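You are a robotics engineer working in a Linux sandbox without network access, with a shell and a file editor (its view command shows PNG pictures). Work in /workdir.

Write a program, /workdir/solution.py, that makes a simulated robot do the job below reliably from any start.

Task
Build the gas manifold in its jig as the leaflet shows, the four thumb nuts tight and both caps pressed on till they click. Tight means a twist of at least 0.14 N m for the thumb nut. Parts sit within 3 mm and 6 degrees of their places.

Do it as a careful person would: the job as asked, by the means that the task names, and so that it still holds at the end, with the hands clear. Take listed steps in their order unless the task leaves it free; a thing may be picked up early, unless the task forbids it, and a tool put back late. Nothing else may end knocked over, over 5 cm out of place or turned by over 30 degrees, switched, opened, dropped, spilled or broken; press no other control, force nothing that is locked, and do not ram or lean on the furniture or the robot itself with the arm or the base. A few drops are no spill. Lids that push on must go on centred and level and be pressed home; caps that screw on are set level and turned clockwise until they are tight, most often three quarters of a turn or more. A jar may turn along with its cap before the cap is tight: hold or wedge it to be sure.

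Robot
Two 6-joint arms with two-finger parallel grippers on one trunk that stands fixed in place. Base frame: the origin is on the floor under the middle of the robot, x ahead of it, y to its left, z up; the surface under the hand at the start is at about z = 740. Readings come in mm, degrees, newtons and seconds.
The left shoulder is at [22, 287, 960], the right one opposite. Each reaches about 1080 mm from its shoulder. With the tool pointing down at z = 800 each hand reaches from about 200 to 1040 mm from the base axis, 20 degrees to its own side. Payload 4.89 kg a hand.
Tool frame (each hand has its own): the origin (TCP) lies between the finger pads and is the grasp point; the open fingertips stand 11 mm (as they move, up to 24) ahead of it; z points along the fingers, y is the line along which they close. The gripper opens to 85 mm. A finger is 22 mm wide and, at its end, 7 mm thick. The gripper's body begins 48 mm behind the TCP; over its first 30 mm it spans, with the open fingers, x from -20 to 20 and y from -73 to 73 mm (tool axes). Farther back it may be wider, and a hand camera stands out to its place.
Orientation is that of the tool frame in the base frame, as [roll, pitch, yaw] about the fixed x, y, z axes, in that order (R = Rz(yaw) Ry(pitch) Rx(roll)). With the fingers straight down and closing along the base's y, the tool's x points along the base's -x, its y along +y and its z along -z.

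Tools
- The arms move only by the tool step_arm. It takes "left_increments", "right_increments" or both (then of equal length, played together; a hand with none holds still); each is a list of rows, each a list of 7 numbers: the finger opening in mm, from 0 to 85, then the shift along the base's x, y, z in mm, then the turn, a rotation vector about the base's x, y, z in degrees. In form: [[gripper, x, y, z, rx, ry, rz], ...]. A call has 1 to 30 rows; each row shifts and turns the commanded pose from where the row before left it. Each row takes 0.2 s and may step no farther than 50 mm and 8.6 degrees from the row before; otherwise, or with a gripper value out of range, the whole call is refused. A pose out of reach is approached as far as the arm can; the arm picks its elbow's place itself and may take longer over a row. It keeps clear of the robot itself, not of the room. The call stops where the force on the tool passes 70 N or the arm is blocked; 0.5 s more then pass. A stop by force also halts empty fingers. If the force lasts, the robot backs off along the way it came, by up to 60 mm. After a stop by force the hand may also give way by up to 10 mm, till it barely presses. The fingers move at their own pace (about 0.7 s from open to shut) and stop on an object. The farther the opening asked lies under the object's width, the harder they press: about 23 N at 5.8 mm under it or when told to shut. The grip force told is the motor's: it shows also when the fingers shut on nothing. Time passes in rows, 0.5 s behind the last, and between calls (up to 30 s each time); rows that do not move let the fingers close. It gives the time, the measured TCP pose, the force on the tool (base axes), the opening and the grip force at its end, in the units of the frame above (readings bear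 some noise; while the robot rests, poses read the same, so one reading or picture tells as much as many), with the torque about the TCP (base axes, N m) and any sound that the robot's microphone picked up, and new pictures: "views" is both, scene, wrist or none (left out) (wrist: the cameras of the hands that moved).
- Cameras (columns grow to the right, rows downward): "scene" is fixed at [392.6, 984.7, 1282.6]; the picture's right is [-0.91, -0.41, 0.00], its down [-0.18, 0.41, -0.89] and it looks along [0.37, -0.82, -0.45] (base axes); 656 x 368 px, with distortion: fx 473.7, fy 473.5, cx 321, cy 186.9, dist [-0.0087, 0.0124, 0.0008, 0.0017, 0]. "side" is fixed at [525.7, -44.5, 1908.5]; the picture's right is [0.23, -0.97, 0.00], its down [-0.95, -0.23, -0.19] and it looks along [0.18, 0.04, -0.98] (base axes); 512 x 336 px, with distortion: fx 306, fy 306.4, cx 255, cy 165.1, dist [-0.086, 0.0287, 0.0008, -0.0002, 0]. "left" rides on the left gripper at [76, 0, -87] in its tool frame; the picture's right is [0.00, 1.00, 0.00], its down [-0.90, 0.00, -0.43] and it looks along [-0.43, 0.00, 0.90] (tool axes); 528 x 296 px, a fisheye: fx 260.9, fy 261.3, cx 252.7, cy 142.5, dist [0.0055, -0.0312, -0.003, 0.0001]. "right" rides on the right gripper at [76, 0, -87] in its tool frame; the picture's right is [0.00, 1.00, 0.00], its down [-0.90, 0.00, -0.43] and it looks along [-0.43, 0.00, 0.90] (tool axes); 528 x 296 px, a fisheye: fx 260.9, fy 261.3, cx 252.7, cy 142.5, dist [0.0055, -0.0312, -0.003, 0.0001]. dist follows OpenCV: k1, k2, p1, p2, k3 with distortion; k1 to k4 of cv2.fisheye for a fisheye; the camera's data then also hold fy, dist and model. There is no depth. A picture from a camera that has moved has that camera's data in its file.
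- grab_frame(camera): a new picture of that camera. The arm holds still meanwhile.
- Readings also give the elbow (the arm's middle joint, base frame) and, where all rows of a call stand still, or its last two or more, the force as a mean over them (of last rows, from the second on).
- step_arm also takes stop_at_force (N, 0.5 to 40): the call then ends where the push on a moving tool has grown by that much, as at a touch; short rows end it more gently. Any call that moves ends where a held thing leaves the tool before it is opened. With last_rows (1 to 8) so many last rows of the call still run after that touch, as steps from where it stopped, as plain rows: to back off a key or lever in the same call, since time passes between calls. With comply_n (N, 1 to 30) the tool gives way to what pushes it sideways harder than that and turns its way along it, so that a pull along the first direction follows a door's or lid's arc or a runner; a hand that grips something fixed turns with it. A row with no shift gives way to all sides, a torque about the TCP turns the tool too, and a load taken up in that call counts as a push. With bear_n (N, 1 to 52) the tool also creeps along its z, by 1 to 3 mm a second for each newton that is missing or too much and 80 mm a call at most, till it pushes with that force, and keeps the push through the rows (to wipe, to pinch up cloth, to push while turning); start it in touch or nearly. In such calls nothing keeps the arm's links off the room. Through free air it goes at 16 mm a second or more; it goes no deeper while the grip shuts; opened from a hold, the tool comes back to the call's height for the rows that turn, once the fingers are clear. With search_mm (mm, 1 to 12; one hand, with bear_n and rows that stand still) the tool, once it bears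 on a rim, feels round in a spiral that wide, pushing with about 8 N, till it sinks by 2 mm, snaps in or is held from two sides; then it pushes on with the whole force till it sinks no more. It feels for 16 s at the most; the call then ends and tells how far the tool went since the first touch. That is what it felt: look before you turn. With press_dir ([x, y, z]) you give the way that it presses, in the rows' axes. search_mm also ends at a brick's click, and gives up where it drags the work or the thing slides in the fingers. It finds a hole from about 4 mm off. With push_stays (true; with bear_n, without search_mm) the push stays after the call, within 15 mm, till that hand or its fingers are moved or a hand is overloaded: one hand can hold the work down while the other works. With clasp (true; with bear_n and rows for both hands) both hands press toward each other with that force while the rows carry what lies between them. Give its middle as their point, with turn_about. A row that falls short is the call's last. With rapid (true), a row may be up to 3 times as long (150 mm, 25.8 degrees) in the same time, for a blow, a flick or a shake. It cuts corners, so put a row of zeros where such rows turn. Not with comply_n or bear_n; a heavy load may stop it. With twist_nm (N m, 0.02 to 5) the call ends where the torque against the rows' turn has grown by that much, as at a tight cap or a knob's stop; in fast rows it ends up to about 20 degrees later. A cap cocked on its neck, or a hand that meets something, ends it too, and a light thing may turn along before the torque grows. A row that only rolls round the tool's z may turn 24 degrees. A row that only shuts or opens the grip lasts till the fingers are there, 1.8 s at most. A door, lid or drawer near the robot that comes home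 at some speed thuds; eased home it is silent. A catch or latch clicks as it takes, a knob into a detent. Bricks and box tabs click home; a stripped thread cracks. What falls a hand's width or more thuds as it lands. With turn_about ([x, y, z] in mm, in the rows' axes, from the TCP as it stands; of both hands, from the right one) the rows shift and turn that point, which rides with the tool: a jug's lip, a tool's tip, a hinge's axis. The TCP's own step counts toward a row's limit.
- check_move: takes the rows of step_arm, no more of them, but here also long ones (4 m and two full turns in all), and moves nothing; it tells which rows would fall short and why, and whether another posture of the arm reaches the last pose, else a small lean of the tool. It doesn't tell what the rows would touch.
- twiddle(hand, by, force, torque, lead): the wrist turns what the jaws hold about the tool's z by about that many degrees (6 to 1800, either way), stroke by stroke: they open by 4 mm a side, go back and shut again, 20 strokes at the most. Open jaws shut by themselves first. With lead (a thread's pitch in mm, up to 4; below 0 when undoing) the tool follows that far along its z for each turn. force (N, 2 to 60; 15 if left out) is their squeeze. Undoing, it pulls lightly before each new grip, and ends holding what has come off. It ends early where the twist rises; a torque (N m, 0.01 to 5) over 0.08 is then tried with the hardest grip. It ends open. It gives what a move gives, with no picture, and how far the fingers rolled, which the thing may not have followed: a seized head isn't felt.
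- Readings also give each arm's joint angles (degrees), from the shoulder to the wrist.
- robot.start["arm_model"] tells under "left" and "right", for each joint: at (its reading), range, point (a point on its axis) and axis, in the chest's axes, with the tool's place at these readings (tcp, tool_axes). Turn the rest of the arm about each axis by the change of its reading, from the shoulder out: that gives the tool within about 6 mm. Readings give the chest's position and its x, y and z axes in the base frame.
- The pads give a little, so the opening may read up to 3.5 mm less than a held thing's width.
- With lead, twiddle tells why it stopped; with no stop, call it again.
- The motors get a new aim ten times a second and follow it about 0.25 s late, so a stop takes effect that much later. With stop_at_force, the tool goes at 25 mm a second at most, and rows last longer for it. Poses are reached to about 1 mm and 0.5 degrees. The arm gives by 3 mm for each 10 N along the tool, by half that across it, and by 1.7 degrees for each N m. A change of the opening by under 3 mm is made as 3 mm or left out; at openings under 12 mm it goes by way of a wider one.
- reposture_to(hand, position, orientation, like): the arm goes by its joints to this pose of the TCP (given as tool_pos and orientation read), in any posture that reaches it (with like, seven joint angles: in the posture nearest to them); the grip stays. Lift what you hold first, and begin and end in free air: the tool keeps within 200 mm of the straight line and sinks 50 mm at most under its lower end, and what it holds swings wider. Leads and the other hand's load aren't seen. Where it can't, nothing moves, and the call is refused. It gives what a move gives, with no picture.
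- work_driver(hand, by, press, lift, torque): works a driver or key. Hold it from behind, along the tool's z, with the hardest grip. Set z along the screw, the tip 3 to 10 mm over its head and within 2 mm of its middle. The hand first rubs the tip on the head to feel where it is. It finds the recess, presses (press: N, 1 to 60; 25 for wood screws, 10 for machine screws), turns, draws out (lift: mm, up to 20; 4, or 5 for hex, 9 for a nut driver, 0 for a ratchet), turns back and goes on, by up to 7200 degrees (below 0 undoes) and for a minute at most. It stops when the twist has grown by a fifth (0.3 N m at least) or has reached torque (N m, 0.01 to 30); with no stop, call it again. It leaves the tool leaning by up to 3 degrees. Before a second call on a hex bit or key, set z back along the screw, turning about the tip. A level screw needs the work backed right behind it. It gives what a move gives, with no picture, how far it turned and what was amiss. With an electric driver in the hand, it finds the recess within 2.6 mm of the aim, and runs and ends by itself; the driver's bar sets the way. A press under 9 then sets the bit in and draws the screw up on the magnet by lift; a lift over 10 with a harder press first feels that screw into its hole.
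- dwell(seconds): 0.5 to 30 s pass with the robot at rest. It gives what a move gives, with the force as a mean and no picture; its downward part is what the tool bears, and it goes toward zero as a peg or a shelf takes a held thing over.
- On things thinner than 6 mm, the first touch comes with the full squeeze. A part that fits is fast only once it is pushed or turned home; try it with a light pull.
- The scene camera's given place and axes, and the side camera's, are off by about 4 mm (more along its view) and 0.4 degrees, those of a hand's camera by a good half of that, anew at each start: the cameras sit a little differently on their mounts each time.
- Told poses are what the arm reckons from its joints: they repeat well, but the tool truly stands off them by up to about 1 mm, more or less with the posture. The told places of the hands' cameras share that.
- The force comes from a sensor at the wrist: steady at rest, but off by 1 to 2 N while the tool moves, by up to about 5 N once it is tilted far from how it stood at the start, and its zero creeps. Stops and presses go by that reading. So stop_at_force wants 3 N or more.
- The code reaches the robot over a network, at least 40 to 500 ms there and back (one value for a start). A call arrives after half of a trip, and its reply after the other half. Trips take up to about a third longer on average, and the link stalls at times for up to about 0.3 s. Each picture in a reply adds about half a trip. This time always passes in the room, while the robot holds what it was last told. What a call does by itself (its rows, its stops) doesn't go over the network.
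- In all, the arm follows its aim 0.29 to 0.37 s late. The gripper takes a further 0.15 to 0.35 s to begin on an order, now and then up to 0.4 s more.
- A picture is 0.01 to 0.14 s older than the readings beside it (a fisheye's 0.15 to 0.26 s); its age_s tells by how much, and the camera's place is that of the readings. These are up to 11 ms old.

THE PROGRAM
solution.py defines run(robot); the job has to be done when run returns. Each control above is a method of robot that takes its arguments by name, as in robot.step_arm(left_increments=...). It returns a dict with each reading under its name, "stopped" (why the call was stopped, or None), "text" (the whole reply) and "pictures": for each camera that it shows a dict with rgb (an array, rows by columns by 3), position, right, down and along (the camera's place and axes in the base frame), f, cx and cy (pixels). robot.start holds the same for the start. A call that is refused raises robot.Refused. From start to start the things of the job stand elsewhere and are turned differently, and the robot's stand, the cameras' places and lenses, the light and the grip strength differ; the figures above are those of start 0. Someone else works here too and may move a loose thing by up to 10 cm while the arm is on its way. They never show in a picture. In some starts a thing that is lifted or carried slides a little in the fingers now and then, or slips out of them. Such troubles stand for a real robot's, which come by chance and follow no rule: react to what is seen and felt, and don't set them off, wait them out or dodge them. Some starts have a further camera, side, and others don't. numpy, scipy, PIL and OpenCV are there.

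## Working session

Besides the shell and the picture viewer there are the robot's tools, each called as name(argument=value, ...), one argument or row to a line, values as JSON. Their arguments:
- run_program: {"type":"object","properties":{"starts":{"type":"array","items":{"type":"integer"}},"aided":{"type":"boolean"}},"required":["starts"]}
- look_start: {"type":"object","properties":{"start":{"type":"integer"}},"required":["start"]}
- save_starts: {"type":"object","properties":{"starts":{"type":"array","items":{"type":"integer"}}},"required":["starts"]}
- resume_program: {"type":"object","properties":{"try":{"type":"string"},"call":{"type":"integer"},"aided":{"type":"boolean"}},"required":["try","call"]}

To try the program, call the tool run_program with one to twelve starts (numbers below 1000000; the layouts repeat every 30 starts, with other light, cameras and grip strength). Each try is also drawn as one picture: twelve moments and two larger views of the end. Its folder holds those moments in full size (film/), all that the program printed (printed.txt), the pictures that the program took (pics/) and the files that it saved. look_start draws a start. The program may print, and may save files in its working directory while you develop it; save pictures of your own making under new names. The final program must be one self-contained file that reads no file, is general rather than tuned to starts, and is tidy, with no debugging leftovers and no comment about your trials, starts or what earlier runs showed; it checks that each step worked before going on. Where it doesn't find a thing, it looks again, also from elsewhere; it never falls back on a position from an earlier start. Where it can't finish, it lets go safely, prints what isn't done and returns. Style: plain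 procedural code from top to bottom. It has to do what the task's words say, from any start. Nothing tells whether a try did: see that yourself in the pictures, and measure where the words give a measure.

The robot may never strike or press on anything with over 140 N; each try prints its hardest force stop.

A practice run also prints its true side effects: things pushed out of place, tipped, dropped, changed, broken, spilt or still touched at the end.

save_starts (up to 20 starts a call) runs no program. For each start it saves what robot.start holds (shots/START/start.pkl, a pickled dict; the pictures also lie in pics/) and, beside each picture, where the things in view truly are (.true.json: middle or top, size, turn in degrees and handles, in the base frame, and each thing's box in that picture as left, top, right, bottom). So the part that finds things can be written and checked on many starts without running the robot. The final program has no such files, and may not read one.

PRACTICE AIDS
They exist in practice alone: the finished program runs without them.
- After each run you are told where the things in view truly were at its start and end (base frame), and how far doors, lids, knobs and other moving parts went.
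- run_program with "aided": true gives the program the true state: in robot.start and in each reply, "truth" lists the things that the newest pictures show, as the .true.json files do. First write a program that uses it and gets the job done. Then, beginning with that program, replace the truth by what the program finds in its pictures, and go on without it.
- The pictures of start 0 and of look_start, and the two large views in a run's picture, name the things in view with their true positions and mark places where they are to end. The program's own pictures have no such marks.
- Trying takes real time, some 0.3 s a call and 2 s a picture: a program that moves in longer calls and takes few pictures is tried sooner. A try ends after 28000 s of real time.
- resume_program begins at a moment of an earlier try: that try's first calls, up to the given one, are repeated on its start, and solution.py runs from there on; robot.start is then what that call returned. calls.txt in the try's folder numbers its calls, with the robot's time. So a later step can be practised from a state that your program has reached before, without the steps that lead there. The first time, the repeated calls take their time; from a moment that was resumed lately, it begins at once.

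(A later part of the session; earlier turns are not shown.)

```bash
cd /workdir && cat src/d_arms.py src/e_plan.py
```

```text
# ---------------------------------------------------------------- moving the arms

ARM_ROOT, ARM_LENGTH, ARM_SIDE, WRIST_LINK, WRIST = np.array([60, 420, 0]), 817.2, 134.0, 100.0, 242.0
DOWN = np.diag([-1.0, 1.0, -1.0])
WRIST_BALL = 60 * unit(np.array([(0, 0, -1), (1, 0, -1), (-1, 0, -1), (0, 1, -1), (0, -1, -1), (1, 0, 0)], float))
WIDE_OPEN, GAP = 70, 9


def posture(arm, tools):
    """For tool poses: the reach to spare, the last joint's angle, the wrist's joints and the arm's heading."""
    mirror = np.array([1, arm["side"], 1])
    root = world["chest"] + ARM_ROOT * mirror
    x, z = tools[..., :3, 0] * mirror, tools[..., :3, 2] * mirror
    wrist = (tools[..., :3, 3] - root) * mirror - WRIST * z
    heading = np.arctan2(wrist[..., 1], wrist[..., 0]) + np.arcsin(ARM_SIDE / np.hypot(wrist[..., 0], wrist[..., 1]))
    ahead = np.stack([np.cos(heading), np.sin(heading), 0 * heading], -1)
    aside = np.cross(UP, ahead)
    link = unit(np.cross(z, aside))
    joint = wrist - WRIST_LINK * link
    spare = ARM_LENGTH - np.hypot((joint * ahead).sum(-1), joint[..., 2])
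    roll = np.degrees(np.arctan2((np.cross(link, x) * z).sum(-1), -(link * x).sum(-1)))
    return spare, arm["side"] * roll, np.stack([wrist, joint, joint + 127 * aside], -2) * mirror + root, ahead * mirror


def attitude(tool):
    """A tool pose as x, y, z, tilt about x, tilt about y and yaw: a form that can be interpolated."""
    tilt = swing(-UP, tool[:3, 2])
    level = turn(-tilt) @ tool[:3, :3]
    return np.r_[tool[:3, 3], tilt[:2], np.degrees(np.arctan2(-level[0, 1], level[1, 1]))]


def tools_at(attitudes):
    tilts = Rotation.from_rotvec(attitudes[:, 3:] * (1, 1, 0), degrees=True)
    yaws = Rotation.from_rotvec(attitudes[:, 3:] * UP, degrees=True)
    tools = np.tile(np.eye(4), (len(attitudes), 1, 1))
    tools[:, :3, :3], tools[:, :3, 3] = (tilts * yaws).as_matrix() @ DOWN, attitudes[:, :3]
    return tools


def hand_at(position, yaw=0, pitch=0):
    return pose(position, turn(yaw * UP) @ turn(-pitch * Y) @ DOWN)


def intrusion(heights, tools, points):
    """How deep points of the tool frame lie under a height map at the most, for each tool pose."""
    placed = points @ np.swapaxes(tools[:, :3, :3], 1, 2) + tools[:, None, :3, 3]
    return (heights_at(heights, placed) - placed[..., 2]).max(1)


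def wrist_intrusion(heights, arm, tools):
    placed = posture(arm, tools)[2][:, :, None] + WRIST_BALL
    return (heights_at(heights, placed) - placed[..., 2]).max((1, 2))


def read(reply):
    """Takes over a reply's readings, in the frame that both arms agree on."""
    world["clicked"] |= any(sound in str(reply.get("heard")) for sound in ("snap", "click"))
    for arm in world["arms"]:
        name = arm["name"]
        rotation = Rotation.from_euler("xyz", reply[name + "_orientation"], degrees=True).as_matrix()
        arm["tool"] = pose(np.array(reply[name + "_tool_pos"]) + arm["offset"], rotation)
        arm["opening"] = float(np.clip(reply[name + "_opening"], 0, 85))
        if arm["load"]:
            arm["load"]["pose"] = arm["tool"] @ arm["hold"]
    return reply


def step(arm, shifts, **options):
    """Plays rows of shifts and turns, and notices when the hand has lost its load."""
    rows = [[float(arm["grip"]), *map(float, shift)] for shift in shifts]
    reply = read(world["robot"].step_arm(**{arm["name"] + "_increments": rows}, **options))
    if arm["load"] and (arm["opening"] < arm["width"] / 2 or "held t" in (reply["stopped"] or "")):
        thing, arm["load"] = arm["load"], None
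        forget(thing)
        raise RuntimeError(f"the {thing['kind']} slipped out of the fingers")
    return reply


def set_grip(arm, opening):
    arm["grip"] = opening
    step(arm, np.zeros((1, 6)))


def follow(arm, route, stride=45.0):
    """Goes through these attitudes, starting and ending gently."""
    legs = np.diff(route, axis=0)
    efforts = np.maximum(np.linalg.norm(legs[:, :3], axis=1) / stride,
                         (np.linalg.norm(legs[:, 3:5], axis=1) + np.abs(legs[:, 5])) / 8)
    marks = np.r_[0, np.cumsum(efforts + 1e-6)]
    stages = np.linspace(0, marks[-1], int(marks[-1] // 27) + 2)
    for start, end in zip(stages, stages[1:]):
        count = int(np.ceil(end - start + 0.9)) + (end - start > 1)
        speeds = np.minimum(np.minimum(np.arange(count) + 1, count - np.arange(count)), 3)
        at = start + (end - start) * np.r_[0, np.cumsum(speeds), speeds.sum()] / speeds.sum()
        tools = tools_at(np.stack([np.interp(at, marks, column) for column in route.T], 1))
        turns = turn_vector(tools[1:, :3, :3] @ np.swapaxes(tools[:-1, :3, :3], 1, 2))
        stopped = step(arm, np.c_[np.diff(tools[:, :3, 3], axis=0), turns])["stopped"]
        if stopped:
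            raise RuntimeError(f"the {arm['name']} arm {stopped}")


def ends(arm, goal):
    """The attitudes of the tool and of the goal, with the yaw between them that the last joint can make."""
    start, end = attitude(arm["tool"]), attitude(goal)
    rolled = posture(arm, goal)[1] - posture(arm, arm["tool"])[1]
    end[5] += 360 * round((rolled - (end[5] - start[5])) / 360)
    return np.array([start, end])


def move(arm, goal, stride=20.0):
    follow(arm, ends(arm, goal), stride)


def settle(arm, goal):
    """Corrects the pose till the readings agree with the goal."""
    for _ in range(4):
        if distance(arm["tool"][:2, 3], goal[:2, 3]) < 0.3 and abs(arm["tool"][2, 3] - goal[2, 3]) < 1.5 and \
                np.linalg.norm(turn_vector(goal[:3, :3] @ arm["tool"][:3, :3].T)) < 0.5:
            return
        move(arm, goal)


def within_reach(arm, route):
    spare, _, _, ahead = posture(arm, tools_at(route))
    return route - np.c_[ahead, 0 * ahead] * np.maximum(4 - spare, 0)[:, None] * 1.1


def lift(arm, shift):
    move(arm, tools_at(within_reach(arm, attitude(shifted(arm["tool"], shift))[None]))[0])


def travel(arm, goal, margin=8.0):
    """Takes the hand over all that is in the way to the goal, or to where it is clear above the goal."""
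    wide = obstacles(arm["load"])[2]
    openings = {round(arm["opening"])} if arm["load"] else {round(arm["opening"]), round(arm["grip"])}
    points = [gripper(opening)[piece] for opening in openings for piece in ("tips", "bulk")]
    points = np.vstack(points + ([apply(arm["hold"], PARTS[arm["load"]["kind"]]["body"]["points"])]
                                 if arm["load"] else []))
    start, end = within_reach(arm, ends(arm, goal))
    span, turning = distance(start[:2], end[:2]), distance(start[3:], end[3:])
    share = np.linspace(0, 1, int(span / 10 + turning / 3) + 2)[:, None]
    above = margin + ((18 if arm["load"] else 45) - margin) * ramp(span + turning, 40, 120)
    routes = []
    for shift, twist in ((share, share), (ramp(share, 0, 0.5), ramp(share, 0.5, 1)),
                         (ramp(share, 0.5, 1), ramp(share, 0, 0.5))):
        route = within_reach(arm, start + (end - start) * np.c_[shift, shift, shift, twist, twist, twist])
        tools = tools_at(route)
        floor = route[:, 2] + np.maximum(intrusion(wide, tools, points), wrist_intrusion(wide, arm, tools))
        heights = ndimage.maximum_filter1d(floor, 5, mode="nearest") + above
        heights = (heights - 0.6 * (span + turning) * np.abs(share - share.T)).max(1)
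        route[:, 2] = np.maximum(route[:, 2], heights)
        routes.append((route[:, 2].max() + 25 * (shift is not share), within_reach(arm, route), floor[-1]))
    _, route, floor = min(routes, key=lambda option: option[0])
    stride = 32.0 if arm["load"] else 45.0
    if route[0, 2] > start[2] + 2:
        grip, arm["grip"] = arm["grip"], arm["grip"] if arm["load"] else min(arm["grip"], arm["opening"])
        move(arm, tools_at(route[:1])[0], 20.0)
        arm["grip"] = grip
    end[2] = max(end[2], floor + margin)
    route[0] = ends(arm, goal)[0]
    follow(arm, route, stride)
    if route[-1, 2] > end[2] + 2:
        move(arm, tools_at(within_reach(arm, end[None]))[0], stride)


def feel(arm, shift, force=4.0, stride=1.5):
    """Shifts the tool slowly, and tells whether it met something on the way."""
    count = int(np.ceil(np.linalg.norm(shift) / stride))
    for done in range(0, count, 30):
        if step(arm, [np.r_[shift / count, 0, 0, 0]] * min(30, count - done), stop_at_force=force)["stopped"]:
            return True
    return False


def descend(arm, goal, above, beyond, force=4.0):
    """Lines up a little above the goal and feels down to it. Gives the height that is left."""
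    way = unit(UP - goal[:3, 1] * goal[2, 1])

    def left():
        return (arm["tool"][2, 3] - goal[2, 3]) / way[2]

    move(arm, shifted(goal, max(left(), above) * way))
    if left() > above + 1 and feel(arm, (above - left()) * way, 8.0, 4.0):
        return left()
    settle(arm, shifted(goal, above * way))
    feel(arm, -(left() + beyond) * way, force)
    return left()


def press(arm, force, **search):
    step(arm, np.zeros((4, 6)), bear_n=force, press_dir=[0, 0, -1], **search)


def park(arm):
    place = world["chest"] + (520, 520 * arm["side"], 40)
    if distance(arm["tool"][:3, 3], place) > 20:
        arm["grip"] = arm["grip"] if arm["load"] else 85
        travel(arm, hand_at(place))


def use(arm):
    """Gets the other arm out of this one's way."""
    for other in world["arms"]:
        if other is not arm:
            park(other)
    return arm


# ---------------------------------------------------------------- choosing grips

def hand_poses(arm, its, where, maps, drop=0.0):
    """The cost of each of a part's grips in each of its turns, for the part in this pose."""
    tools = where @ its["turns"][:, None] @ its["tools"]
    spare, roll, _, _ = posture(arm, tools)
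    tilt, slope = angle(tools[..., :3, 2], -UP), np.degrees(np.arcsin(np.minimum(np.abs(tools[..., 2, 1]), 1)))
    costs = (tilt / 35) ** 2 + (slope / 10) ** 2 + 1.5 * ramp(-spare, -40, -10) + 0.4 * (roll / 120) ** 2
    costs[(spare < 9) | (np.abs(roll) > 166) | (tilt > 72) | (slope > 32)] = np.inf
    close, near, wide = maps
    for width in set(its["widths"]):
        index = np.isfinite(costs) & (its["widths"] == width)
        if index.any():
            shut, opened = gripper(round(width)), gripper(round(width + GAP * (width > 0)))
            tips = np.vstack([shut["tips"], opened["tips"]])
            depth, brush = (intrusion(heights, tools[index], tips) for heights in (close, near))
            bulk = np.maximum(intrusion(near, tools[index], opened["bulk"]), wrist_intrusion(wide, arm, tools[index]))
            clear = (depth < drop - 0.5) & (bulk < drop - 3)
            costs[index] += np.where(clear, 0.15 * np.maximum(depth + 1, 0) + 1.5 * (brush > depth + 1) * (brush > 0)
                                     + ramp(bulk, -12, -3), np.inf)
    return costs


def seat_pose(seat, jig):
    """Where the seat's part goes. What sits on a valve follows that valve's place in its pocket."""
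    under = [other["shift"] for other in world["seats"]
             if other["kind"] == "valve" != seat["kind"] != "pipe" and other["place"][1] == seat["place"][1]]
    return jig @ pose(seat["place"] + sum(under, np.zeros(3)))


def transfer(arm, thing, picks, places, where):
    """The best way for this arm to take the thing and bring it to a pose, given the costs at both ends."""
    its = PARTS[thing["kind"]]
    totals = its["costs"] + picks.min(0) + places.min(0)
    index = totals.argmin()
    start = thing["pose"] @ its["turns"][picks[:, index].argmin()]
    return {"cost": totals[index], "arm": arm, "thing": thing, "grip": its["grips"][index], "start": start,
            "pick": start @ its["tools"][index], "turn": its["turns"][places[:, index].argmin()], "goal": where}


def pick_costs(arm, thing, maps):
    """Costs of the grips on the thing as it lies; those near to how the hand stands now come cheaper."""
    its = PARTS[thing["kind"]]
    tools = thing["pose"] @ its["turns"][:, None] @ its["tools"]
    away = np.linalg.norm(tools[..., :2, 3] - arm["tool"][:2, 3], axis=-1) + \
        angle(tools[..., :3, 0], arm["tool"][:3, 0]) + angle(tools[..., :3, 2], arm["tool"][:3, 2])
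    missed = [2.0 * (np.abs(tools - tool)[..., :3, :] < (0.2, 0.2, 0.2, 6)).all((-1, -2)) for tool in world["missed"]]
    return hand_poses(arm, its, thing["pose"], maps) + ramp(away, 0, 60) + sum(missed)


def cheapest(plans):
    return min([plan for plan in plans if np.isfinite(plan["cost"])], key=lambda plan: plan["cost"], default=None)


def lying_at(kind, way, yaw, spot, lean=(0, 0, 0)):
    """The pose of a part that touches the table, with its middle over the spot."""
    rotation = turn(yaw * UP) @ turn(swing(way["down"], -UP)) @ turn(lean)
    middle = rotation @ PARTS[kind]["body"]["middle"]
    return pose((*(spot - middle[:2]), TABLE - lowest(kind, rotation)), rotation)


def plan_relay(thing, seat, picks, maps):
    """The best way to put a thing down on a free spot, from where it can go on to its seat more easily."""
    kind, its = thing["kind"], PARTS[thing["kind"]]
    now, righting = nearest_rest(kind, thing["pose"])
    rank = now["rank"] + (np.linalg.norm(righting) > 15)
    goal, here = seat_pose(seat, world["jig"]), thing["pose"][:2, 3]
    seating = [hand_poses(arm, its, goal, maps, its["drop"]).min(0) + its["costs"] for arm in world["arms"]]
    taken = grown(maps[2] > TABLE, 10) | grown(~world["top"], 45)
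    spots = np.mgrid[650:1030:22, -400:600:40].reshape(2, -1).T
    middle = goal[:2, 3] if kind == "pipe" or rank else world["chest"][:2] + (690, 0)
    spots = spots[np.argsort(np.linalg.norm(spots - middle, axis=1) + 0.5 * np.linalg.norm(spots - here, axis=1))]
    plans, tried = [], []
    for spot in spots[~heights_at(taken, spots)]:
        poses = [(way, yaw, lying_at(kind, way, yaw, spot)) for way in its["rests"] if way["rank"] < max(rank, 1)
                 for yaw in range(0, 360 if way["down"][2] > -0.99 else its["symmetry"], 30)]
        poses = [option for option in poses if not heights_at(taken, apply(option[2], its["body"]["skin"])).any()]
        if not poses or any(distance(spot, other) < 60 for other in tried):
            continue
        tried.append(spot)
        for way, yaw, lying in poses:
            onward = min((hand_poses(arm, its, lying, maps).min(0) + costs).min()
                         for arm, costs in zip(world["arms"], seating))
            if rank:
                onward = min(onward, 12 + 10 * way["rank"])
            for lean in way["leans"] if np.isfinite(onward) else ():
                release = lying_at(kind, way, yaw, spot, lean)
                for arm, costs in picks:
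                    plan = transfer(arm, thing, costs, hand_poses(arm, its, release, maps, 2.0), release)
                    plans.append(dict(plan, cost=plan["cost"] + onward + np.linalg.norm(lean) / 10, lying=lying))
        if len(tried) >= (2 if cheapest(plans) else 10):
            break
    return cheapest(plans)


def plan_for(seat):
    """The best next move towards filling the seat: straight there if possible, else by way of the table."""
    its, goal, options = PARTS[seat["kind"]], seat_pose(seat, world["jig"]), []
    for thing in loose(seat["kind"]):
        maps = obstacles(thing)
        picks = [(arm, pick_costs(arm, thing, maps)) for arm in world["arms"]]
        picks = [(arm, costs) for arm, costs in picks if np.isfinite(costs).any()]
        direct = cheapest([transfer(arm, thing, costs, hand_poses(arm, its, goal, maps, its["drop"]), goal)
                           for arm, costs in picks])
        if picks:
            rank = not on_jig(thing), not just_seen(thing), direct["cost"] if direct else np.inf
            options.append((rank, thing, picks, maps, direct))
    easy = [option for option in options if option[0][2] < 9]
    for _, thing, picks, maps, direct in sorted(options, key=lambda option: option[0]):
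        if direct and direct["cost"] < 9:
            return direct
        if on_jig(thing) or not easy:
            relay = plan_relay(thing, seat, picks, maps)
            plan = cheapest([plan for plan in (direct, relay and dict(relay, cost=relay["cost"] + 3)) if plan])
            if plan:
                return plan
    return None


def plan_tool(its, where, without=None, drop=0.0):
    """The arm and the tool pose for working on something that stays where it is."""
    maps, plans = obstacles(without), []
    for arm in world["arms"]:
        tools = where @ its["turns"][:, None] @ its["tools"]
        away = np.linalg.norm(tools[..., :2, 3] - arm["tool"][:2, 3], axis=-1) + \
            angle(tools[..., :3, 0], arm["tool"][:3, 0])
        costs = hand_poses(arm, its, where, maps, drop) + its["costs"] + ramp(away, 0, 300)
        plans.append({"cost": costs.min(), "arm": arm, "tool": tools.reshape(-1, 4, 4)[costs.argmin()]})
    plan = cheapest(plans)
    if not plan:
        raise RuntimeError("no arm can get there")
    return use(plan["arm"]), plan["tool"]
```

```bash
cd /workdir && cat src/f_job.py; cat src/z_dev.py src/y_notight.py
```

```text
# ---------------------------------------------------------------- keeping track of the parts

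def loose(kind=None):
    return [thing for thing in world["things"] if thing["seat"] is None and kind in (None, thing["kind"])
            and not any(thing is arm["load"] for arm in world["arms"])]


def others(thing):
    return [other for other in world["things"] if other is not thing]


def forget(thing):
    world["things"], world["lost"] = others(thing), thing
    if thing["seat"]:
        thing["seat"]["thing"] = None


def on_jig(thing):
    middle = apply(inverse(world["jig"]) @ thing["pose"], PARTS[thing["kind"]]["body"]["middle"])
    return abs(middle[0]) < 65 and -222 < middle[1] < 197


def just_seen(thing):
    return thing["found_with"] is world["last_view"]


def look(arm):
    view = make_view(arm, world["robot"].grab_frame(camera=arm["name"])["pictures"][arm["name"]])
    if "tray" in world:
        mark_parts(view)
    world["last_view"] = view
    return view


def views_from(arm, tools):
    use(arm)["grip"] = 85
    views = []
    for tool in tools:
        travel(arm, tool)
        views.append(look(arm))
    return views


def survey(attempt):
    """Pictures of the whole table; each further attempt takes them from other places."""
    views, shift = [], 45 * np.array([np.sin(2.2 * attempt), np.sin(1.3 * attempt), -(attempt % 2)])
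    for arm, ys in zip(world["arms"], ((140, 350, 560), (-70, -250, -430))):
        places = [(690, y, 980) for y in ys] + [(850, y, 980) for y in ys[::-1]]
        views += views_from(arm, [hand_at(place + shift, 20 * np.sin(3 * attempt)) for place in places])
    return views


def update(views):
    """Forgets the loose parts that these views should show but don't, and adds what is new."""
    for thing in loose():
        mask_things(views, others(thing), PARTS[thing["kind"]]["paint"])
        near = [view for view in best_views(views, thing["pose"][:3, 3]) if pixel_size(view, thing["pose"][:3, 3]) < 2]
        score, shown = overlap(thing["kind"], thing["pose"], near) if near else (1, 0)
        if shown > 0.6 and score < 0.4:
            forget(thing)
    find_things(views)


def look_round(point):
    """Three pictures from different sides of a point."""
    arm = world["arms"][int(point[1] < 0)]
    heading = np.degrees(np.arctan2(*posture(arm, hand_at(point))[3][1::-1]))
    tools = [hand_at((*point[:2], TABLE + 150), heading + yaw) for yaw in (-100, 0, 100)]
    tools.sort(key=lambda tool: abs(posture(arm, tool)[1] - np.sign(posture(arm, arm["tool"])[1] + 0.1) * 180))
    update(views_from(arm, tools))
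    for thing in filter(just_seen, loose()):
        thing["checked"] = True


def search(seat):
    """Looks for a part that is missing or can't be had: where it was, at doubtful parts, all over the table."""
    kind = seat["kind"]
    doubtful = [thing for thing in loose() if not thing.get("checked") and (thing["kind"] == kind or (
        PARTS[thing["kind"]]["paint"] == PARTS[kind]["paint"] and (thing["score"] < 0.72 or surplus(thing["kind"]) > 0)))]
    if doubtful and not world["lost"] and seat["searches"] != 1:
        forget(min(doubtful, key=lambda thing: thing["score"]))
    if world["lost"] and kind != "pipe":
        look_round(world["lost"]["pose"][:3, 3])
    elif seat["searches"] % 3 == 2 and kind != "pipe":
        for y in (-150, 0, 150):
            look_round(apply(world["jig"], y * Y))
    else:
        world["surveys"] += 1
        views = survey(world["surveys"])
        for thing in loose():
            forget(thing)
        find_things(views)
    world["lost"] = None
    seat["searches"] += 1


def get_bearings():
    """Finds the jig, calibrates both cameras on it, and finds all else on the table."""
    views = []
    for attempt in range(3):
        views += survey(attempt)
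        if find_jig(views):
            break
    else:
        raise RuntimeError("the jig wasn't found")
    for arm in world["arms"][::-1]:
        place = apply(world["jig"], (-30, 130 * arm["side"] - 20, 140))
        views += views_from(arm, [hand_at(place, yaw * arm["side"], pitch)
                                  for yaw, pitch in ((90, -30), (0, 30), (-110, 0), (0, 0), (110, 0))])
    calibrate(views)
    for attempt in range(3, 6):
        if map_table(views):
            break
        views += survey(attempt)
    else:
        raise RuntimeError("the tray or the leaflet wasn't found")
    for view in views:
        mark_parts(view)
    find_things(views)
    world["last_view"] = None


def jig_in(view):
    """The jig's pose as this one view has it, which takes out the arm's error in this posture."""
    mask_things([view], world["things"])
    return fit(JIG, world["jig"], [view], (1.5, 1.5, 0.4, 0, 0, 0.1), (3, 2, 1.2, 0.8))


# ---------------------------------------------------------------- handling the parts

def inspect(plan):
    """Looks at the plan's thing from over it and from aside, and works out anew what it is and how it lies."""
    arm, thing = use(plan["arm"]), plan["thing"]
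    aside = plan["pick"][:3, 1] * (1, 1, 0)
    aside *= -np.sign(aside @ posture(arm, plan["pick"])[3] + 1e-6)
    along = thing["pose"][:3, 1] * (1, 1, 0)
    shifts = [130 * along, -130 * along] if thing["kind"] == "pipe" else [0 * along]
    arm["grip"], views = WIDE_OPEN, []
    for shift in [85 * UP + 55 * aside + shift for shift in shifts] + [38 * UP]:
        travel(arm, shifted(plan["pick"], shift))
        views.append(look(arm))
    forget(thing)
    if thing["kind"] == "pipe":
        mask_things(views, world["things"])
        thing = fit_pipe([thing["pose"], thing["pose"] @ yawed(180)], views, (8, 5, 3, 1.5))
        world["things"] += [thing] if thing["score"] > 0.52 else []
    update(views)


def grasp(plan):
    """Takes the thing, and notes how it sits in the hand once the pads have centred it."""
    arm, thing, grip = plan["arm"], plan["thing"], plan["grip"]
    set_grip(arm, grip["width"] + GAP)
    left = descend(arm, plan["pick"], 10.0, 0.0, 6.0)
    if left < 3:
        set_grip(arm, 0)
    if left >= 3 or not -4 < arm["opening"] - grip["width"] < 2.5:
        world["missed"].append(plan["pick"])
        set_grip(arm, grip["width"] + GAP)
        raise RuntimeError(f"the fingers didn't get hold of the {thing['kind']}")
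    hold = inverse(arm["tool"]) @ plan["start"]
    centre = apply(hold, grip["centre"])
    hold = turned_about(hold, swing(hold[:3, :3] @ grip["face"], Y), centre)
    arm.update(load=thing, hold=shifted(hold, -centre * Y), width=grip["width"])


def let_go(arm):
    """Opens the fingers a little, and draws them up off the part."""
    thing, arm["load"] = arm["load"], None
    set_grip(arm, arm["width"] + GAP)
    lift(arm, 30 * unit(UP - arm["tool"][:3, 1] * arm["tool"][2, 1]))
    return thing


def lay_down(arm):
    """Lowers the load onto whatever is under it."""
    feel(arm, (TABLE - arm["tool"][2, 3]) * UP)
    forget(let_go(arm))


def put_down(plan):
    arm = plan["arm"]
    goal = plan["goal"] @ plan["turn"] @ inverse(arm["hold"])
    travel(arm, goal)
    descend(arm, goal, 6.0, 6.0)
    let_go(arm)["pose"] = plan["lying"]


def set_aside(arm, seat):
    """Puts the load down on the table, to take it afresh."""
    thing = arm["load"]
    its = PARTS[thing["kind"]]
    costs = np.full((len(its["turns"]), len(its["grips"])), np.inf)
    costs[0, np.abs(its["tools"] - inverse(arm["hold"])).sum((1, 2)).argmin()] = 0
    plan = plan_relay(thing, seat, [(arm, costs)], obstacles(thing))
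    if plan:
        put_down(plan)
    else:
        lay_down(arm)


def insert(plan, seat):
    """Feels the load into its seat and lets go of it there. The fingers may land before the part does."""
    arm, its = plan["arm"], PARTS[seat["kind"]]
    tool = plan["turn"] @ inverse(arm["hold"])
    landing = max(intrusion(obstacles(arm["load"])[0], (plan["goal"] @ tool)[None],
                            gripper(round(arm["width"]))["tips"])[0], 0)
    world["clicked"] = False
    for width in (3, 5):
        travel(arm, shifted(plan["goal"] @ tool, (its["entry"] + 8) * UP))
        goal = seat_pose(seat, jig_in(look(arm))) @ tool
        left = descend(arm, goal, its["entry"] + 3, 2.0)
        if left > landing + 2.5:
            press(arm, its["push"], search_mm=width)
            left = arm["tool"][2, 3] - goal[2, 3]
        if world["clicked"] and "cap" in seat["kind"] or -5 < left < max(landing, its["drop"]) + 2.5:
            break
        move(arm, shifted(arm["tool"], (its["entry"] + 8 - left) * UP))
    else:
        raise RuntimeError(f"the {seat['kind']} didn't go into its seat")
    if "cap" in seat["kind"] and not world["clicked"]:
        press(arm, its["push"])
    seat["thing"] = let_go(arm)
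    seat["thing"].update(seat=seat, pose=seat_pose(seat, world["jig"]))


def shows_seated(arm, seat):
    """Whether a picture shows the seat's part in its place. A valve's place in its pocket is noted."""
    its, thing = PARTS[seat["kind"]], seat["thing"]
    arm["grip"] = WIDE_OPEN
    travel(arm, shifted(arm["tool"], 15 * UP))
    view = look(arm)
    jig = jig_in(view)
    mask_things([view], others(thing), its["paint"])
    meant = seat_pose(seat, jig)
    seen = fit(its["body"], meant, [view], (2, 2, 0.2, 0.3, 0.3, 1.5), (4, 2.5, 1.5, 1), its["paint"])
    error = inverse(meant) @ seen
    score = overlap(seat["kind"], seen, [view])[0]
    if seat["kind"] == "valve":
        seat["shift"] = np.clip(error[:3, 3], -0.6, 0.6) * (1, 1, 0)
    return score > 0.6 and np.linalg.norm(error[:3, 3]) < 2.2 and np.linalg.norm(turn_vector(error[:3, :3])) < 4


def height_error(seat, point, push=0):
    """Touches a point of the seat's part with the shut fingers, after a push on it. Gives how high it stands."""
    arm, goal = plan_tool(PROBE, seat_pose(seat, world["jig"]) @ pose(point), drop=1.5)
    arm["grip"] = 0
    travel(arm, shifted(goal, 14 * UP))
    goal = shifted(goal, (jig_in(look(arm)) - world["jig"])[:3, 3])
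    left = descend(arm, goal, 6.0, 4.0, 6.0)
    if push and left > -3:
        press(arm, push)
        left = descend(arm, goal, 6.0, 4.0, 6.0)
    move(arm, shifted(arm["tool"], 12 * UP))
    return left


def tighten(seat):
    """Screws a nut down till the twist rises to the torque."""
    arm, goal = plan_tool(TWIST, seat_pose(seat, world["jig"]), seat["thing"])
    arm["grip"] = 22 + GAP + 2
    travel(arm, shifted(goal, 20 * UP))
    goal = shifted(goal, (jig_in(look(arm)) - world["jig"])[:3, 3])
    if descend(arm, goal, 12.0, 0.0, 6.0) > 3:
        return False
    set_grip(arm, 0)
    there, arm["grip"] = abs(arm["opening"] - 22) < 4, 22 + GAP + 2
    turned, stops = 0.0, 0
    while there and stops < 2 and turned < 360 * (THREAD_LENGTH / THREAD_LEAD + 3):
        if turned:
            settle(arm, shifted(goal, -min(turned / 360 * THREAD_LEAD, THREAD_LENGTH) * UP))
        reply = read(world["robot"].twiddle(hand=arm["name"], by=720, lead=THREAD_LEAD, torque=TIGHT))
        turned += abs(reply["fingers rolled"])
        stops = stops + 1 if "torque" in (reply["stopped"] or "") else 0
    set_grip(arm, arm["grip"])
    lift(arm, 25 * UP)
    return stops == 2


def finish(arm, seat):
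    """Does what is left to do once a part is in its seat, and tells whether all is well."""
    kind = seat["kind"]
    if kind in ("valve", "seal"):
        return shows_seated(arm, seat)
    if kind == "pipe":
        return all(abs(height_error(seat, (0, y, TUBE + 8.2))) < 2.5 for y in (75, -75))
    top = PARTS[kind]["body"]["skin"][:, 2].max() * UP
    if kind == "saddle":
        return abs(height_error(seat, top)) < 2.5 or abs(height_error(seat, top, 15)) < 2.5
    if kind == "nut":
        return tighten(seat) and abs(height_error(seat, top) + THREAD_LENGTH) < 2.5
    return abs(height_error(seat, top, 0 if world["clicked"] else 40)) < 2.8 and world["clicked"]


def advance(seat):
    """Makes one move towards filling the seat. A part that has gone missing is looked for first."""
    missing = surplus(seat["kind"]) < 0
    plan = None if missing and seat["searches"] < 2 else plan_for(seat)
    if not plan:
        return search(seat)
    if not missing:
        world["lost"], seat["searches"] = None, 0
    arm, thing = plan["arm"], plan["thing"]
    if not (just_seen(thing) and world["last_view"]["arm"] is arm
            and distance(plan["pick"][:2, 3], arm["tool"][:2, 3]) < 25
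            and np.linalg.norm(turn_vector(plan["pick"][:3, :3] @ arm["tool"][:3, :3].T)) < 25):
        return inspect(plan)
    world["last_view"] = None
    grasp(plan)
    if "lying" in plan:
        return put_down(plan)
    insert(plan, seat)
    if not finish(arm, seat):
        raise RuntimeError(f"the {seat['kind']} doesn't sit right")
    seat["done"] = True
    print(f"{seat['kind']} at {seat['place'][1]:.0f} mm: done")


def recover(seat):
    """After a mishap: puts down what the hands hold, lifts them clear, and no longer trusts the seat."""
    for arm in world["arms"]:
        if arm["load"]:
            set_aside(arm, seat)
        if arm["tool"][2, 3] < TABLE + 120:
            lift(arm, 30 * UP)
    if seat["thing"]:
        forget(seat["thing"])


def succeeds(action, *arguments):
    try:
        action(*arguments)
        return True
    except Exception as mishap:
        print(mishap)
        return False


def fill(seat):
    """Works on one seat till it is done, starting afresh after each mishap."""
    for _ in range(40):
        if not succeeds(advance, seat) and not any(succeeds(recover, seat) for _ in range(3)):
            break
        if seat["done"] or seat["searches"] > 8:
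            break
    return seat["done"]


def run(robot):
    world.clear()
    world.update(robot=robot, things=[], seats=make_seats(), missed=[], lost=None, last_view=None, surveys=0,
                 clicked=False, chest=np.array(robot.start["chest position"], float),
                 fixed=np.full(MAP_SIZE, TABLE, np.float32),
                 arms=[{"name": name, "side": side, "offset": np.zeros(3), "bias": np.zeros(3), "mount": np.eye(4),
                        "table": None, "grip": 85, "load": None} for name, side in (("left", 1), ("right", -1))])
    read(robot.start)
    if succeeds(get_bearings):
        for seat in world["seats"]:
            if not fill(seat):
                break
    for arm in world["arms"]:
        if arm["load"]:
            succeeds(lay_down, arm)
        succeeds(park, arm)
    left = [seat["kind"] for seat in world["seats"] if not seat["done"]]
    print("Not done: " + ", ".join(left) if left else "The manifold is built.")


# ---------------------------------------------------------------- DEV ONLY
import pickle, time, traceback
np.set_printoptions(precision=1, suppress=True, linewidth=200)
DEV = {"calls": [], "clock": 0, "truth": [], "pics": 0, "log": None}
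NAME={'manifold pipe':'pipe','stud valve':'valve','spigot seal':'seal','pipe saddle':'saddle','thumb nut':'nut','test point cap':'test point cap','inlet dust cap':'inlet cap'}
def log(*a):
    if DEV["log"] is None: DEV["log"] = open(DEV.get("logname", "log.txt"), "w")
    print(f"[{DEV['clock']:.0f} c{len(DEV['calls'])} p{DEV['pics']}]", *a, file=DEV["log"], flush=True)
class Rec:
    def __init__(s, robot):
        s.r = robot; s.start = robot.start; s.Refused = robot.Refused
        s.f = None if DEV.get("replay") else open("rec.pkl", "wb")
        if s.f: pickle.dump({k: v for k, v in robot.start.items() if k != "pictures"}, s.f)
    def __getattr__(s, name):
        def call(**k):
            r = getattr(s.r, name)(**k)
            DEV["calls"].append(name); DEV["clock"] = r.get("clock", DEV["clock"])
            if name == "grab_frame": DEV["pics"] += 1; DEV["truth"] = r.get("truth") or []
            if s.f:
                q = {a: b for a, b in r.items() if a not in ("text", "pictures", "truth") or (a == "truth" and name == "grab_frame")}
                q["pictures"] = {c: dict(p, rgb=cv2.imencode(".png", p["rgb"])[1]) for c, p in (r.get("pictures") or {}).items()}
                pickle.dump((name, k, q), s.f); s.f.flush()
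            if name == "twiddle" or "bear_n" in k or (r.get("stopped") and "changed by as much" not in r["stopped"]) or r.get("heard"):
                log("   ", name, (r.get("stopped") or "")[:75], {a: b for a, b in r.items() if a in ("heard", "fingers rolled") or "went since" in a})
            return r
        return call
def bbc(kind, where):
    s = PARTS[kind]["body"]["skin"]; return apply(where, (s.min(0) + s.max(0)) / 2)
def vs(thing, where=None):
    where = thing["pose"] if where is None else where
    c = bbc(thing["kind"], where); t = f"{thing['kind']} {c.round()} tilt {angle(where[:3, 2], UP):.0f} s{thing['score']:.2f}"
    T = [u for u in DEV["truth"] if NAME.get(u["name"]) == thing["kind"]]
    if T:
        u = min(T, key=lambda u: distance(u["centre"], c))
        if distance(u["centre"], c) < 35: t += f" true-est {u['centre'] - c} tilt {u['tilt']}"
    return t
def wrap(name, before=None, after=None):
    f = globals()[name]
    def g(*a, **k):
        if before: before(*a, **k)
        r = f(*a, **k)
        if after: after(r, *a, **k)
        return r
    globals()[name] = g
def hand(arm, tool):
    a = attitude(tool); return f"{arm['name'][0]} {a[:3].round()} tilt {angle(tool[:3,2],-UP):.0f} cam {tool[2,0]*-1:.1f} yaw {a[5]:.0f}"
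def _plan(p, seat):
    if not p: return log("plan: none for", seat["kind"], [vs(t) for t in loose(seat["kind"])])
    log("plan", "relay" if "lying" in p else "direct", f"{p['cost']:.1f}", vs(p["thing"]), "|", hand(p["arm"], p["pick"]), "->", hand(p["arm"], p["goal"] @ p["turn"] @ p["grip"]["tool"]))
wrap("plan_for", after=_plan)
def _found(r, views):
    for t in world["things"]:
        if not t.get("logged"):
            t["logged"] = 1
            if len(views) < 20 or t["score"] < 0.7: log("  found", vs(t), f"shown {t['shown']:.2f}")
    if len(views) > 5: log("things", len(world["things"]), sorted(t["kind"] for t in world["things"]) == sorted(s["kind"] for s in world["seats"]))
wrap("find_things", after=_found)
wrap("calibrate", after=lambda r, v: log("jig", world["jig"][:3, 3], [(a["mount"][:3, 3], a["offset"]) for a in world["arms"]]))
wrap("descend", after=lambda r, arm, goal, *a, **k: log(f"  descend left {r:.1f} lateral", (arm["tool"] - goal)[:2, 3]))
wrap("grasp", after=lambda r, p: log(f"  grasp opening {p['arm']['opening']:.1f}"))
wrap("jig_in", after=lambda r, v: DEV.update(jig=(r - world["jig"])[:3, 3]))
def _jig(r, view):
    t = view["arm"]["load"]
    if t: log("  hover jig", DEV["jig"], vs(t))
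wrap("jig_in", after=_jig)
def succeeds(action, *arguments):
    try:
        action(*arguments); return True
    except Exception as mishap:
        if isinstance(mishap, SystemError): raise
        if not isinstance(mishap, RuntimeError): log(traceback.format_exc()); print(traceback.format_exc()[-300:])
        print(mishap); return False
wrap("shows_seated", after=lambda r, arm, seat: log("  seated", r, seat["shift"], vs(seat["thing"])))
wrap("search", before=lambda k: log("search", k["kind"], k["searches"], world["lost"] and world["lost"]["pose"][:3, 3]))
_print = print
def print(*a, **k):
    if "file" in k: return _print(*a, **k)
    log("##", *a)
    if not str(a[0]).endswith("done"): _print(f"{DEV['clock']:.0f}", str(a)[:150])
_run = run
def run(robot):
    t = time.time()
    try: _run(Rec(robot))
    except Exception: log(traceback.format_exc()); _print(traceback.format_exc()[-600:])
    _print(f"sim {DEV['clock']:.0f} s, real {time.time() - t:.0f} s, cpu {time.process_time():.0f}, pics {DEV['pics']}")

_finish0 = finish
def finish(arm, seat):
    if seat["kind"] == "nut":
        log("  nut height", height_error(seat, (0, 0, 35)))
        return True
    return _finish0(arm, seat)
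```

```bash
cd /workdir && cat tmp/rp.py tmp/kt.py tmp/cov2.py; ls tmp runs; nproc; free -g
```

```text
"""offline helpers on rec.pkl"""
import pickle,sys,os,time
src=''.join(open('/workdir/src/'+f).read() for f in sorted(os.listdir('/workdir/src')) if f[0] in 'abcdef' and f.endswith('.py'))
exec(src)
np.set_printoptions(precision=2,suppress=True,linewidth=200)
NAME={'manifold pipe':'pipe','stud valve':'valve','spigot seal':'seal','pipe saddle':'saddle','thumb nut':'nut','test point cap':'test point cap','inlet dust cap':'inlet cap'}
def records(run):
    f=open(f'/workdir/runs/{run}/rec.pkl','rb'); out=[pickle.load(f)]
    while True:
        try: out.append(pickle.load(f))
        except Exception: break
    return out
def fresh(start):
    world.clear()
    world.update(robot=None, things=[], seats=make_seats(), missed=[], lost=None, clicked=False, last_view=None, surveys=0,
                 chest=np.array(start["chest position"], float), fixed=np.full(MAP_SIZE, TABLE, np.float32),
                 arms=[{"name": name, "side": side, "offset": np.zeros(3), "bias": np.zeros(3), "mount": np.eye(4), "table": None,
                        "grip": 85, "load": None} for name, side in (("left", 1), ("right", -1))])
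    read(start)
def frames(R): return [None]+[i for i in range(1,len(R)) if R[i][0]=='grab_frame']
def getview(R,i):
    name,k,r=R[i]; read(next(q[2] for q in R[i:0:-1] if 'left_orientation' in q[2])); arm=world['arms'][k['camera']=='right']
    p=dict(r['pictures'][arm['name']]); p['rgb']=cv2.imdecode(p['rgb'],1)
    v=make_view(arm,p); v['rgb']=p['rgb']; v['truth']=r.get('truth')
    if 'tray' in world and 'top' in world: mark_parts(v)
    world['last_view']=v
    return v
def overlay(v,items=(),s=2):
    im=cv2.resize(v['rgb'][:,:,::-1].copy(),None,fx=s,fy=s,interpolation=cv2.INTER_CUBIC)
    for body,where,col in items:
        pts,_=visible_edges(body,apply(inverse(where),v['pose'][:3,3]),False)
        for q in project(v,apply(where,pts)):
            if abs(q).max()<2000: cv2.circle(im,tuple(np.round(((q+.5)*s-.5)*8).astype(int)),5,col,-1,cv2.LINE_AA,3)
    return im
def sheet(ims,cols=2,out='/workdir/tmp/a.png'):
    ims=list(ims)
    H=max(i.shape[0] for i in ims);W=max(i.shape[1] for i in ims)
    ims=[cv2.copyMakeBorder(i,0,H-i.shape[0],0,W-i.shape[1],cv2.BORDER_CONSTANT) for i in ims]
    while len(ims)%cols: ims.append(ims[0]*0)
    cv2.imwrite(out,np.vstack([np.hstack(ims[i:i+cols]) for i in range(0,len(ims),cols)]))
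def setup(run):
    R=records(run); fresh(R[0]); F=frames(R)
    V=[getview(R,F[i]) for i in range(1,23)]
    find_jig(V[:12]); calibrate(V); map_table(V)
    return R,F,V
import sys,os
exec(open('vt.py').read().split("if __name__")[0])
class Fake:
    class Refused(Exception): pass
    def __init__(s): s.p={'left':hand_at((520,520,1000)),'right':hand_at((520,-520,1000))}; s.o={'left':85,'right':85}; s.t=0; s.w=0; s.low=99; s.spare=99; s.roll=0
    def rep(s,**k):
        r={'stopped':None,**k}
        for a in world['arms']:
            n=a['name']; r[n+'_tool_pos']=s.p[n][:3,3]-a['offset']; r[n+'_orientation']=Rotation.from_matrix(s.p[n][:3,:3]).as_euler('xyz',degrees=True); r[n+'_opening']=s.o[n]
        return r
    def step_arm(s,**k):
        n='left' if 'left_increments' in k else 'right'; rows=np.array(k[n+'_increments']); a=world['arms'][n=='right']
        assert 1<=len(rows)<=30 and np.linalg.norm(rows[:,1:4],axis=1).max()<=50 and np.linalg.norm(rows[:,4:],axis=1).max()<=8.6,rows
        for w in rows:
            q=posture(a,s.p[n])[1]
            s.p[n]=pose(s.p[n][:3,3]+w[1:4],turn(w[4:])@s.p[n][:3,:3]); sp,ro=posture(a,s.p[n])[:2]; s.spare=min(s.spare,sp); s.roll=max(s.roll,abs(ro)); assert abs(ro-q)<30
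        s.o[n]=max(rows[-1,0],s.w if rows[-1,0]==0 else 0); s.t+=.2*len(rows)+.75
        if 'bear_n' in k: s.t+=5
        return s.rep()
    def twiddle(s,**k): return s.rep(**{'stopped':'torque','fingers rolled':720})
def hand(arm, tool):
    a = attitude(tool); return f"{arm['name'][0]} t{angle(tool[:3,2],-UP):.0f} y{a[5]:.0f}"
def look(arm):
    F.t+=.5; v={'arm':arm}; world['last_view']=v; return v
def inspect(plan):
    arm=use(plan['arm']); arm['grip']=WIDE_OPEN; N['inspect']+=1
    for h in(85,38): travel(arm,shifted(plan['pick'],h*UP)); v=look(arm)
    plan['thing']['found_with']=v
jig_in=lambda v:world['jig']
shows_seated=lambda a,s:True
_g=grasp
def grasp(p):
    F.w=p['grip']['width']; _g(p); N['grasp']+=1
    if 'lying' in p or p['cost']>4 or V: print('    ','relay' if 'lying' in p else 'direct',p['thing']['kind'],bbc(p['thing']['kind'],p['start']).round(),f"{p['cost']:.1f}",hand(p['arm'],p['pick']),'->',p['goal'][:3,3].round(),hand(p['arm'],p['goal']@p['turn']@p['grip']['tool']))
_h=height_error
def height_error(seat,*a):
    F.w=0; _h(seat,*a); world['clicked']=True; return -THREAD_LENGTH*(seat['kind']=='nut')
def search(seat): raise KeyError(seat['kind'])
_print=print
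def print(*a,**k):
    if not str(a[0]).endswith('done'): _print(*a,**k)
def setup(i):
    f=f'w{i}.pkl'
    if not os.path.exists(f):
        runs=[d for d in glob.glob(f'/workdir/runs/01[456]_start{i}')]
        if runs:
            G={}; exec('import pickle\n'+open('rp.py').read().split('NAME=')[1].split('\n',1)[1].replace('def setup','def setup_r'),globals())
            S=setup_r(os.path.basename(runs[0]))[2]; C=[]
        else:
            S,C,T=load(i); find_jig(S); calibrate(S+C); map_table(S+C)
        for v in S+C: mark_parts(v)
        find_things(S+C)
        for t in world['things']: t['found_with']={}
        world['last_view']=None; pickle.dump(world,open(f,'wb'))
    world.clear(); world.update(pickle.load(open(f,'rb'))); world.update(seats=make_seats(),missed=[],lost=None,clicked=False,last_view=None,chest=np.array([0,0,960.]))
def play(seats):
    global F,N
    F=world['robot']=Fake(); read(F.rep()); N={'inspect':0,'grasp':0}; t=time.time()
    for seat in seats:
        try:
            for k in range(12):
                advance(seat)
                if seat['done']: break
            else: print('   LOOP',seat['kind'])
        except (KeyError,RuntimeError) as e: print('   FAIL',seat['kind'],seat['place'],repr(e),[bbc(t['kind'],t['pose']).round() for t in loose(seat['kind'])])
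    print(f'  {N} sim {F.t:.0f} cpu {time.time()-t:.0f} spare {F.spare:.1f} roll {F.roll:.0f}',flush=True)
V=os.environ.get('V')
if __name__=='__main__':
  for i in map(int,sys.argv[1:]):
    setup(i); print(i,world['jig'][:2,3].round()); play(world['seats'])
exec(open('kt.py').read().split("V=os.environ")[0])
setup(3); F=world['robot']=Fake(); read(F.rep())
world['things']=[]; world['fixed'][:]=TABLE; maps=obstacles(); arm=world['arms'][1]
src=open('../src/e_plan.py').read(); exec(src.replace('(spare < 9)','(spare < LIM)'))
for kind in sys.argv[1:]:
    its=PARTS[kind]
    for way in its['rests']:
        print(kind,way['down'])
        for a in (-8,12):
            row=[]
            for yaw in range(0,360,15):
                LIM=5; r=1110
                while r>=900:
                    w=lying_at(kind,way,yaw,np.array([22,-287])+r*np.array([np.cos(np.radians(a)),np.sin(np.radians(a))]))
                    if np.isfinite(hand_poses(arm,its,w,maps)).any(): break
                    r-=15
                row.append(r)
            print('  ',a,*row,flush=True)
runs:
003_start1
004_start0
005_start0
006_start0
007_start0
008_start0
009_start0
010_start0
011_start0
012_start0
013_start0
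013_start1
013_start10
013_start11
013_start13
013_start18
013_start20
013_start24
013_start26
013_start28
013_start6
013_start9
014_start18
014_start28
014_start6
014_start9
015_start12
015_start14
015_start15
015_start16
015_start17
015_start19
015_start2
015_start3
015_start4
015_start5
015_start7
015_start8
016_start21
016_start22
016_start23
016_start25
016_start27
016_start29
017_start1
017_start11
017_start17
017_start22

tmp:
a.png
an1.py
an2.py
an3.py
an4.py
an5.py
an6.py
an7.py
an8.py
b.png
base.py
c.png
cache.py
cal1.py
cal2.py
cam.py
corr0.npy
cov2.py
cover.py
cv.py
dbg.py
feat.py
fing.pkl
fitdev.py
fitjig.py
fitparts.py
grip.py
kt.py
lay.py
m.py
meas.py
mv.py
o1.txt
o2.txt
pt.py
rp.py
show.py
side.png
src_v014b
sv.py
t1.py
t2.py
t3.py
t4.py
t5.py
t6.py
t7.py
vt.py
w0.pkl
w1.pkl
w10.pkl
w11.pkl
w12.pkl
w13.pkl
w14.pkl
w15.pkl
w16.pkl
w17.pkl
w18.pkl
w19.pkl
w2.pkl
w20.pkl
w21.pkl
w22.pkl
w23.pkl
w24.pkl
w25.pkl
w26.pkl
w27.pkl
w28.pkl
w29.pkl
w3.pkl
w4.pkl
w5.pkl
w6.pkl
w7.pkl
w8.pkl
w9.pkl
2
               total        used        free      shared  buff/cache   available
Mem:               3           0           3           0           0           3
Swap:              0           0           0
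```

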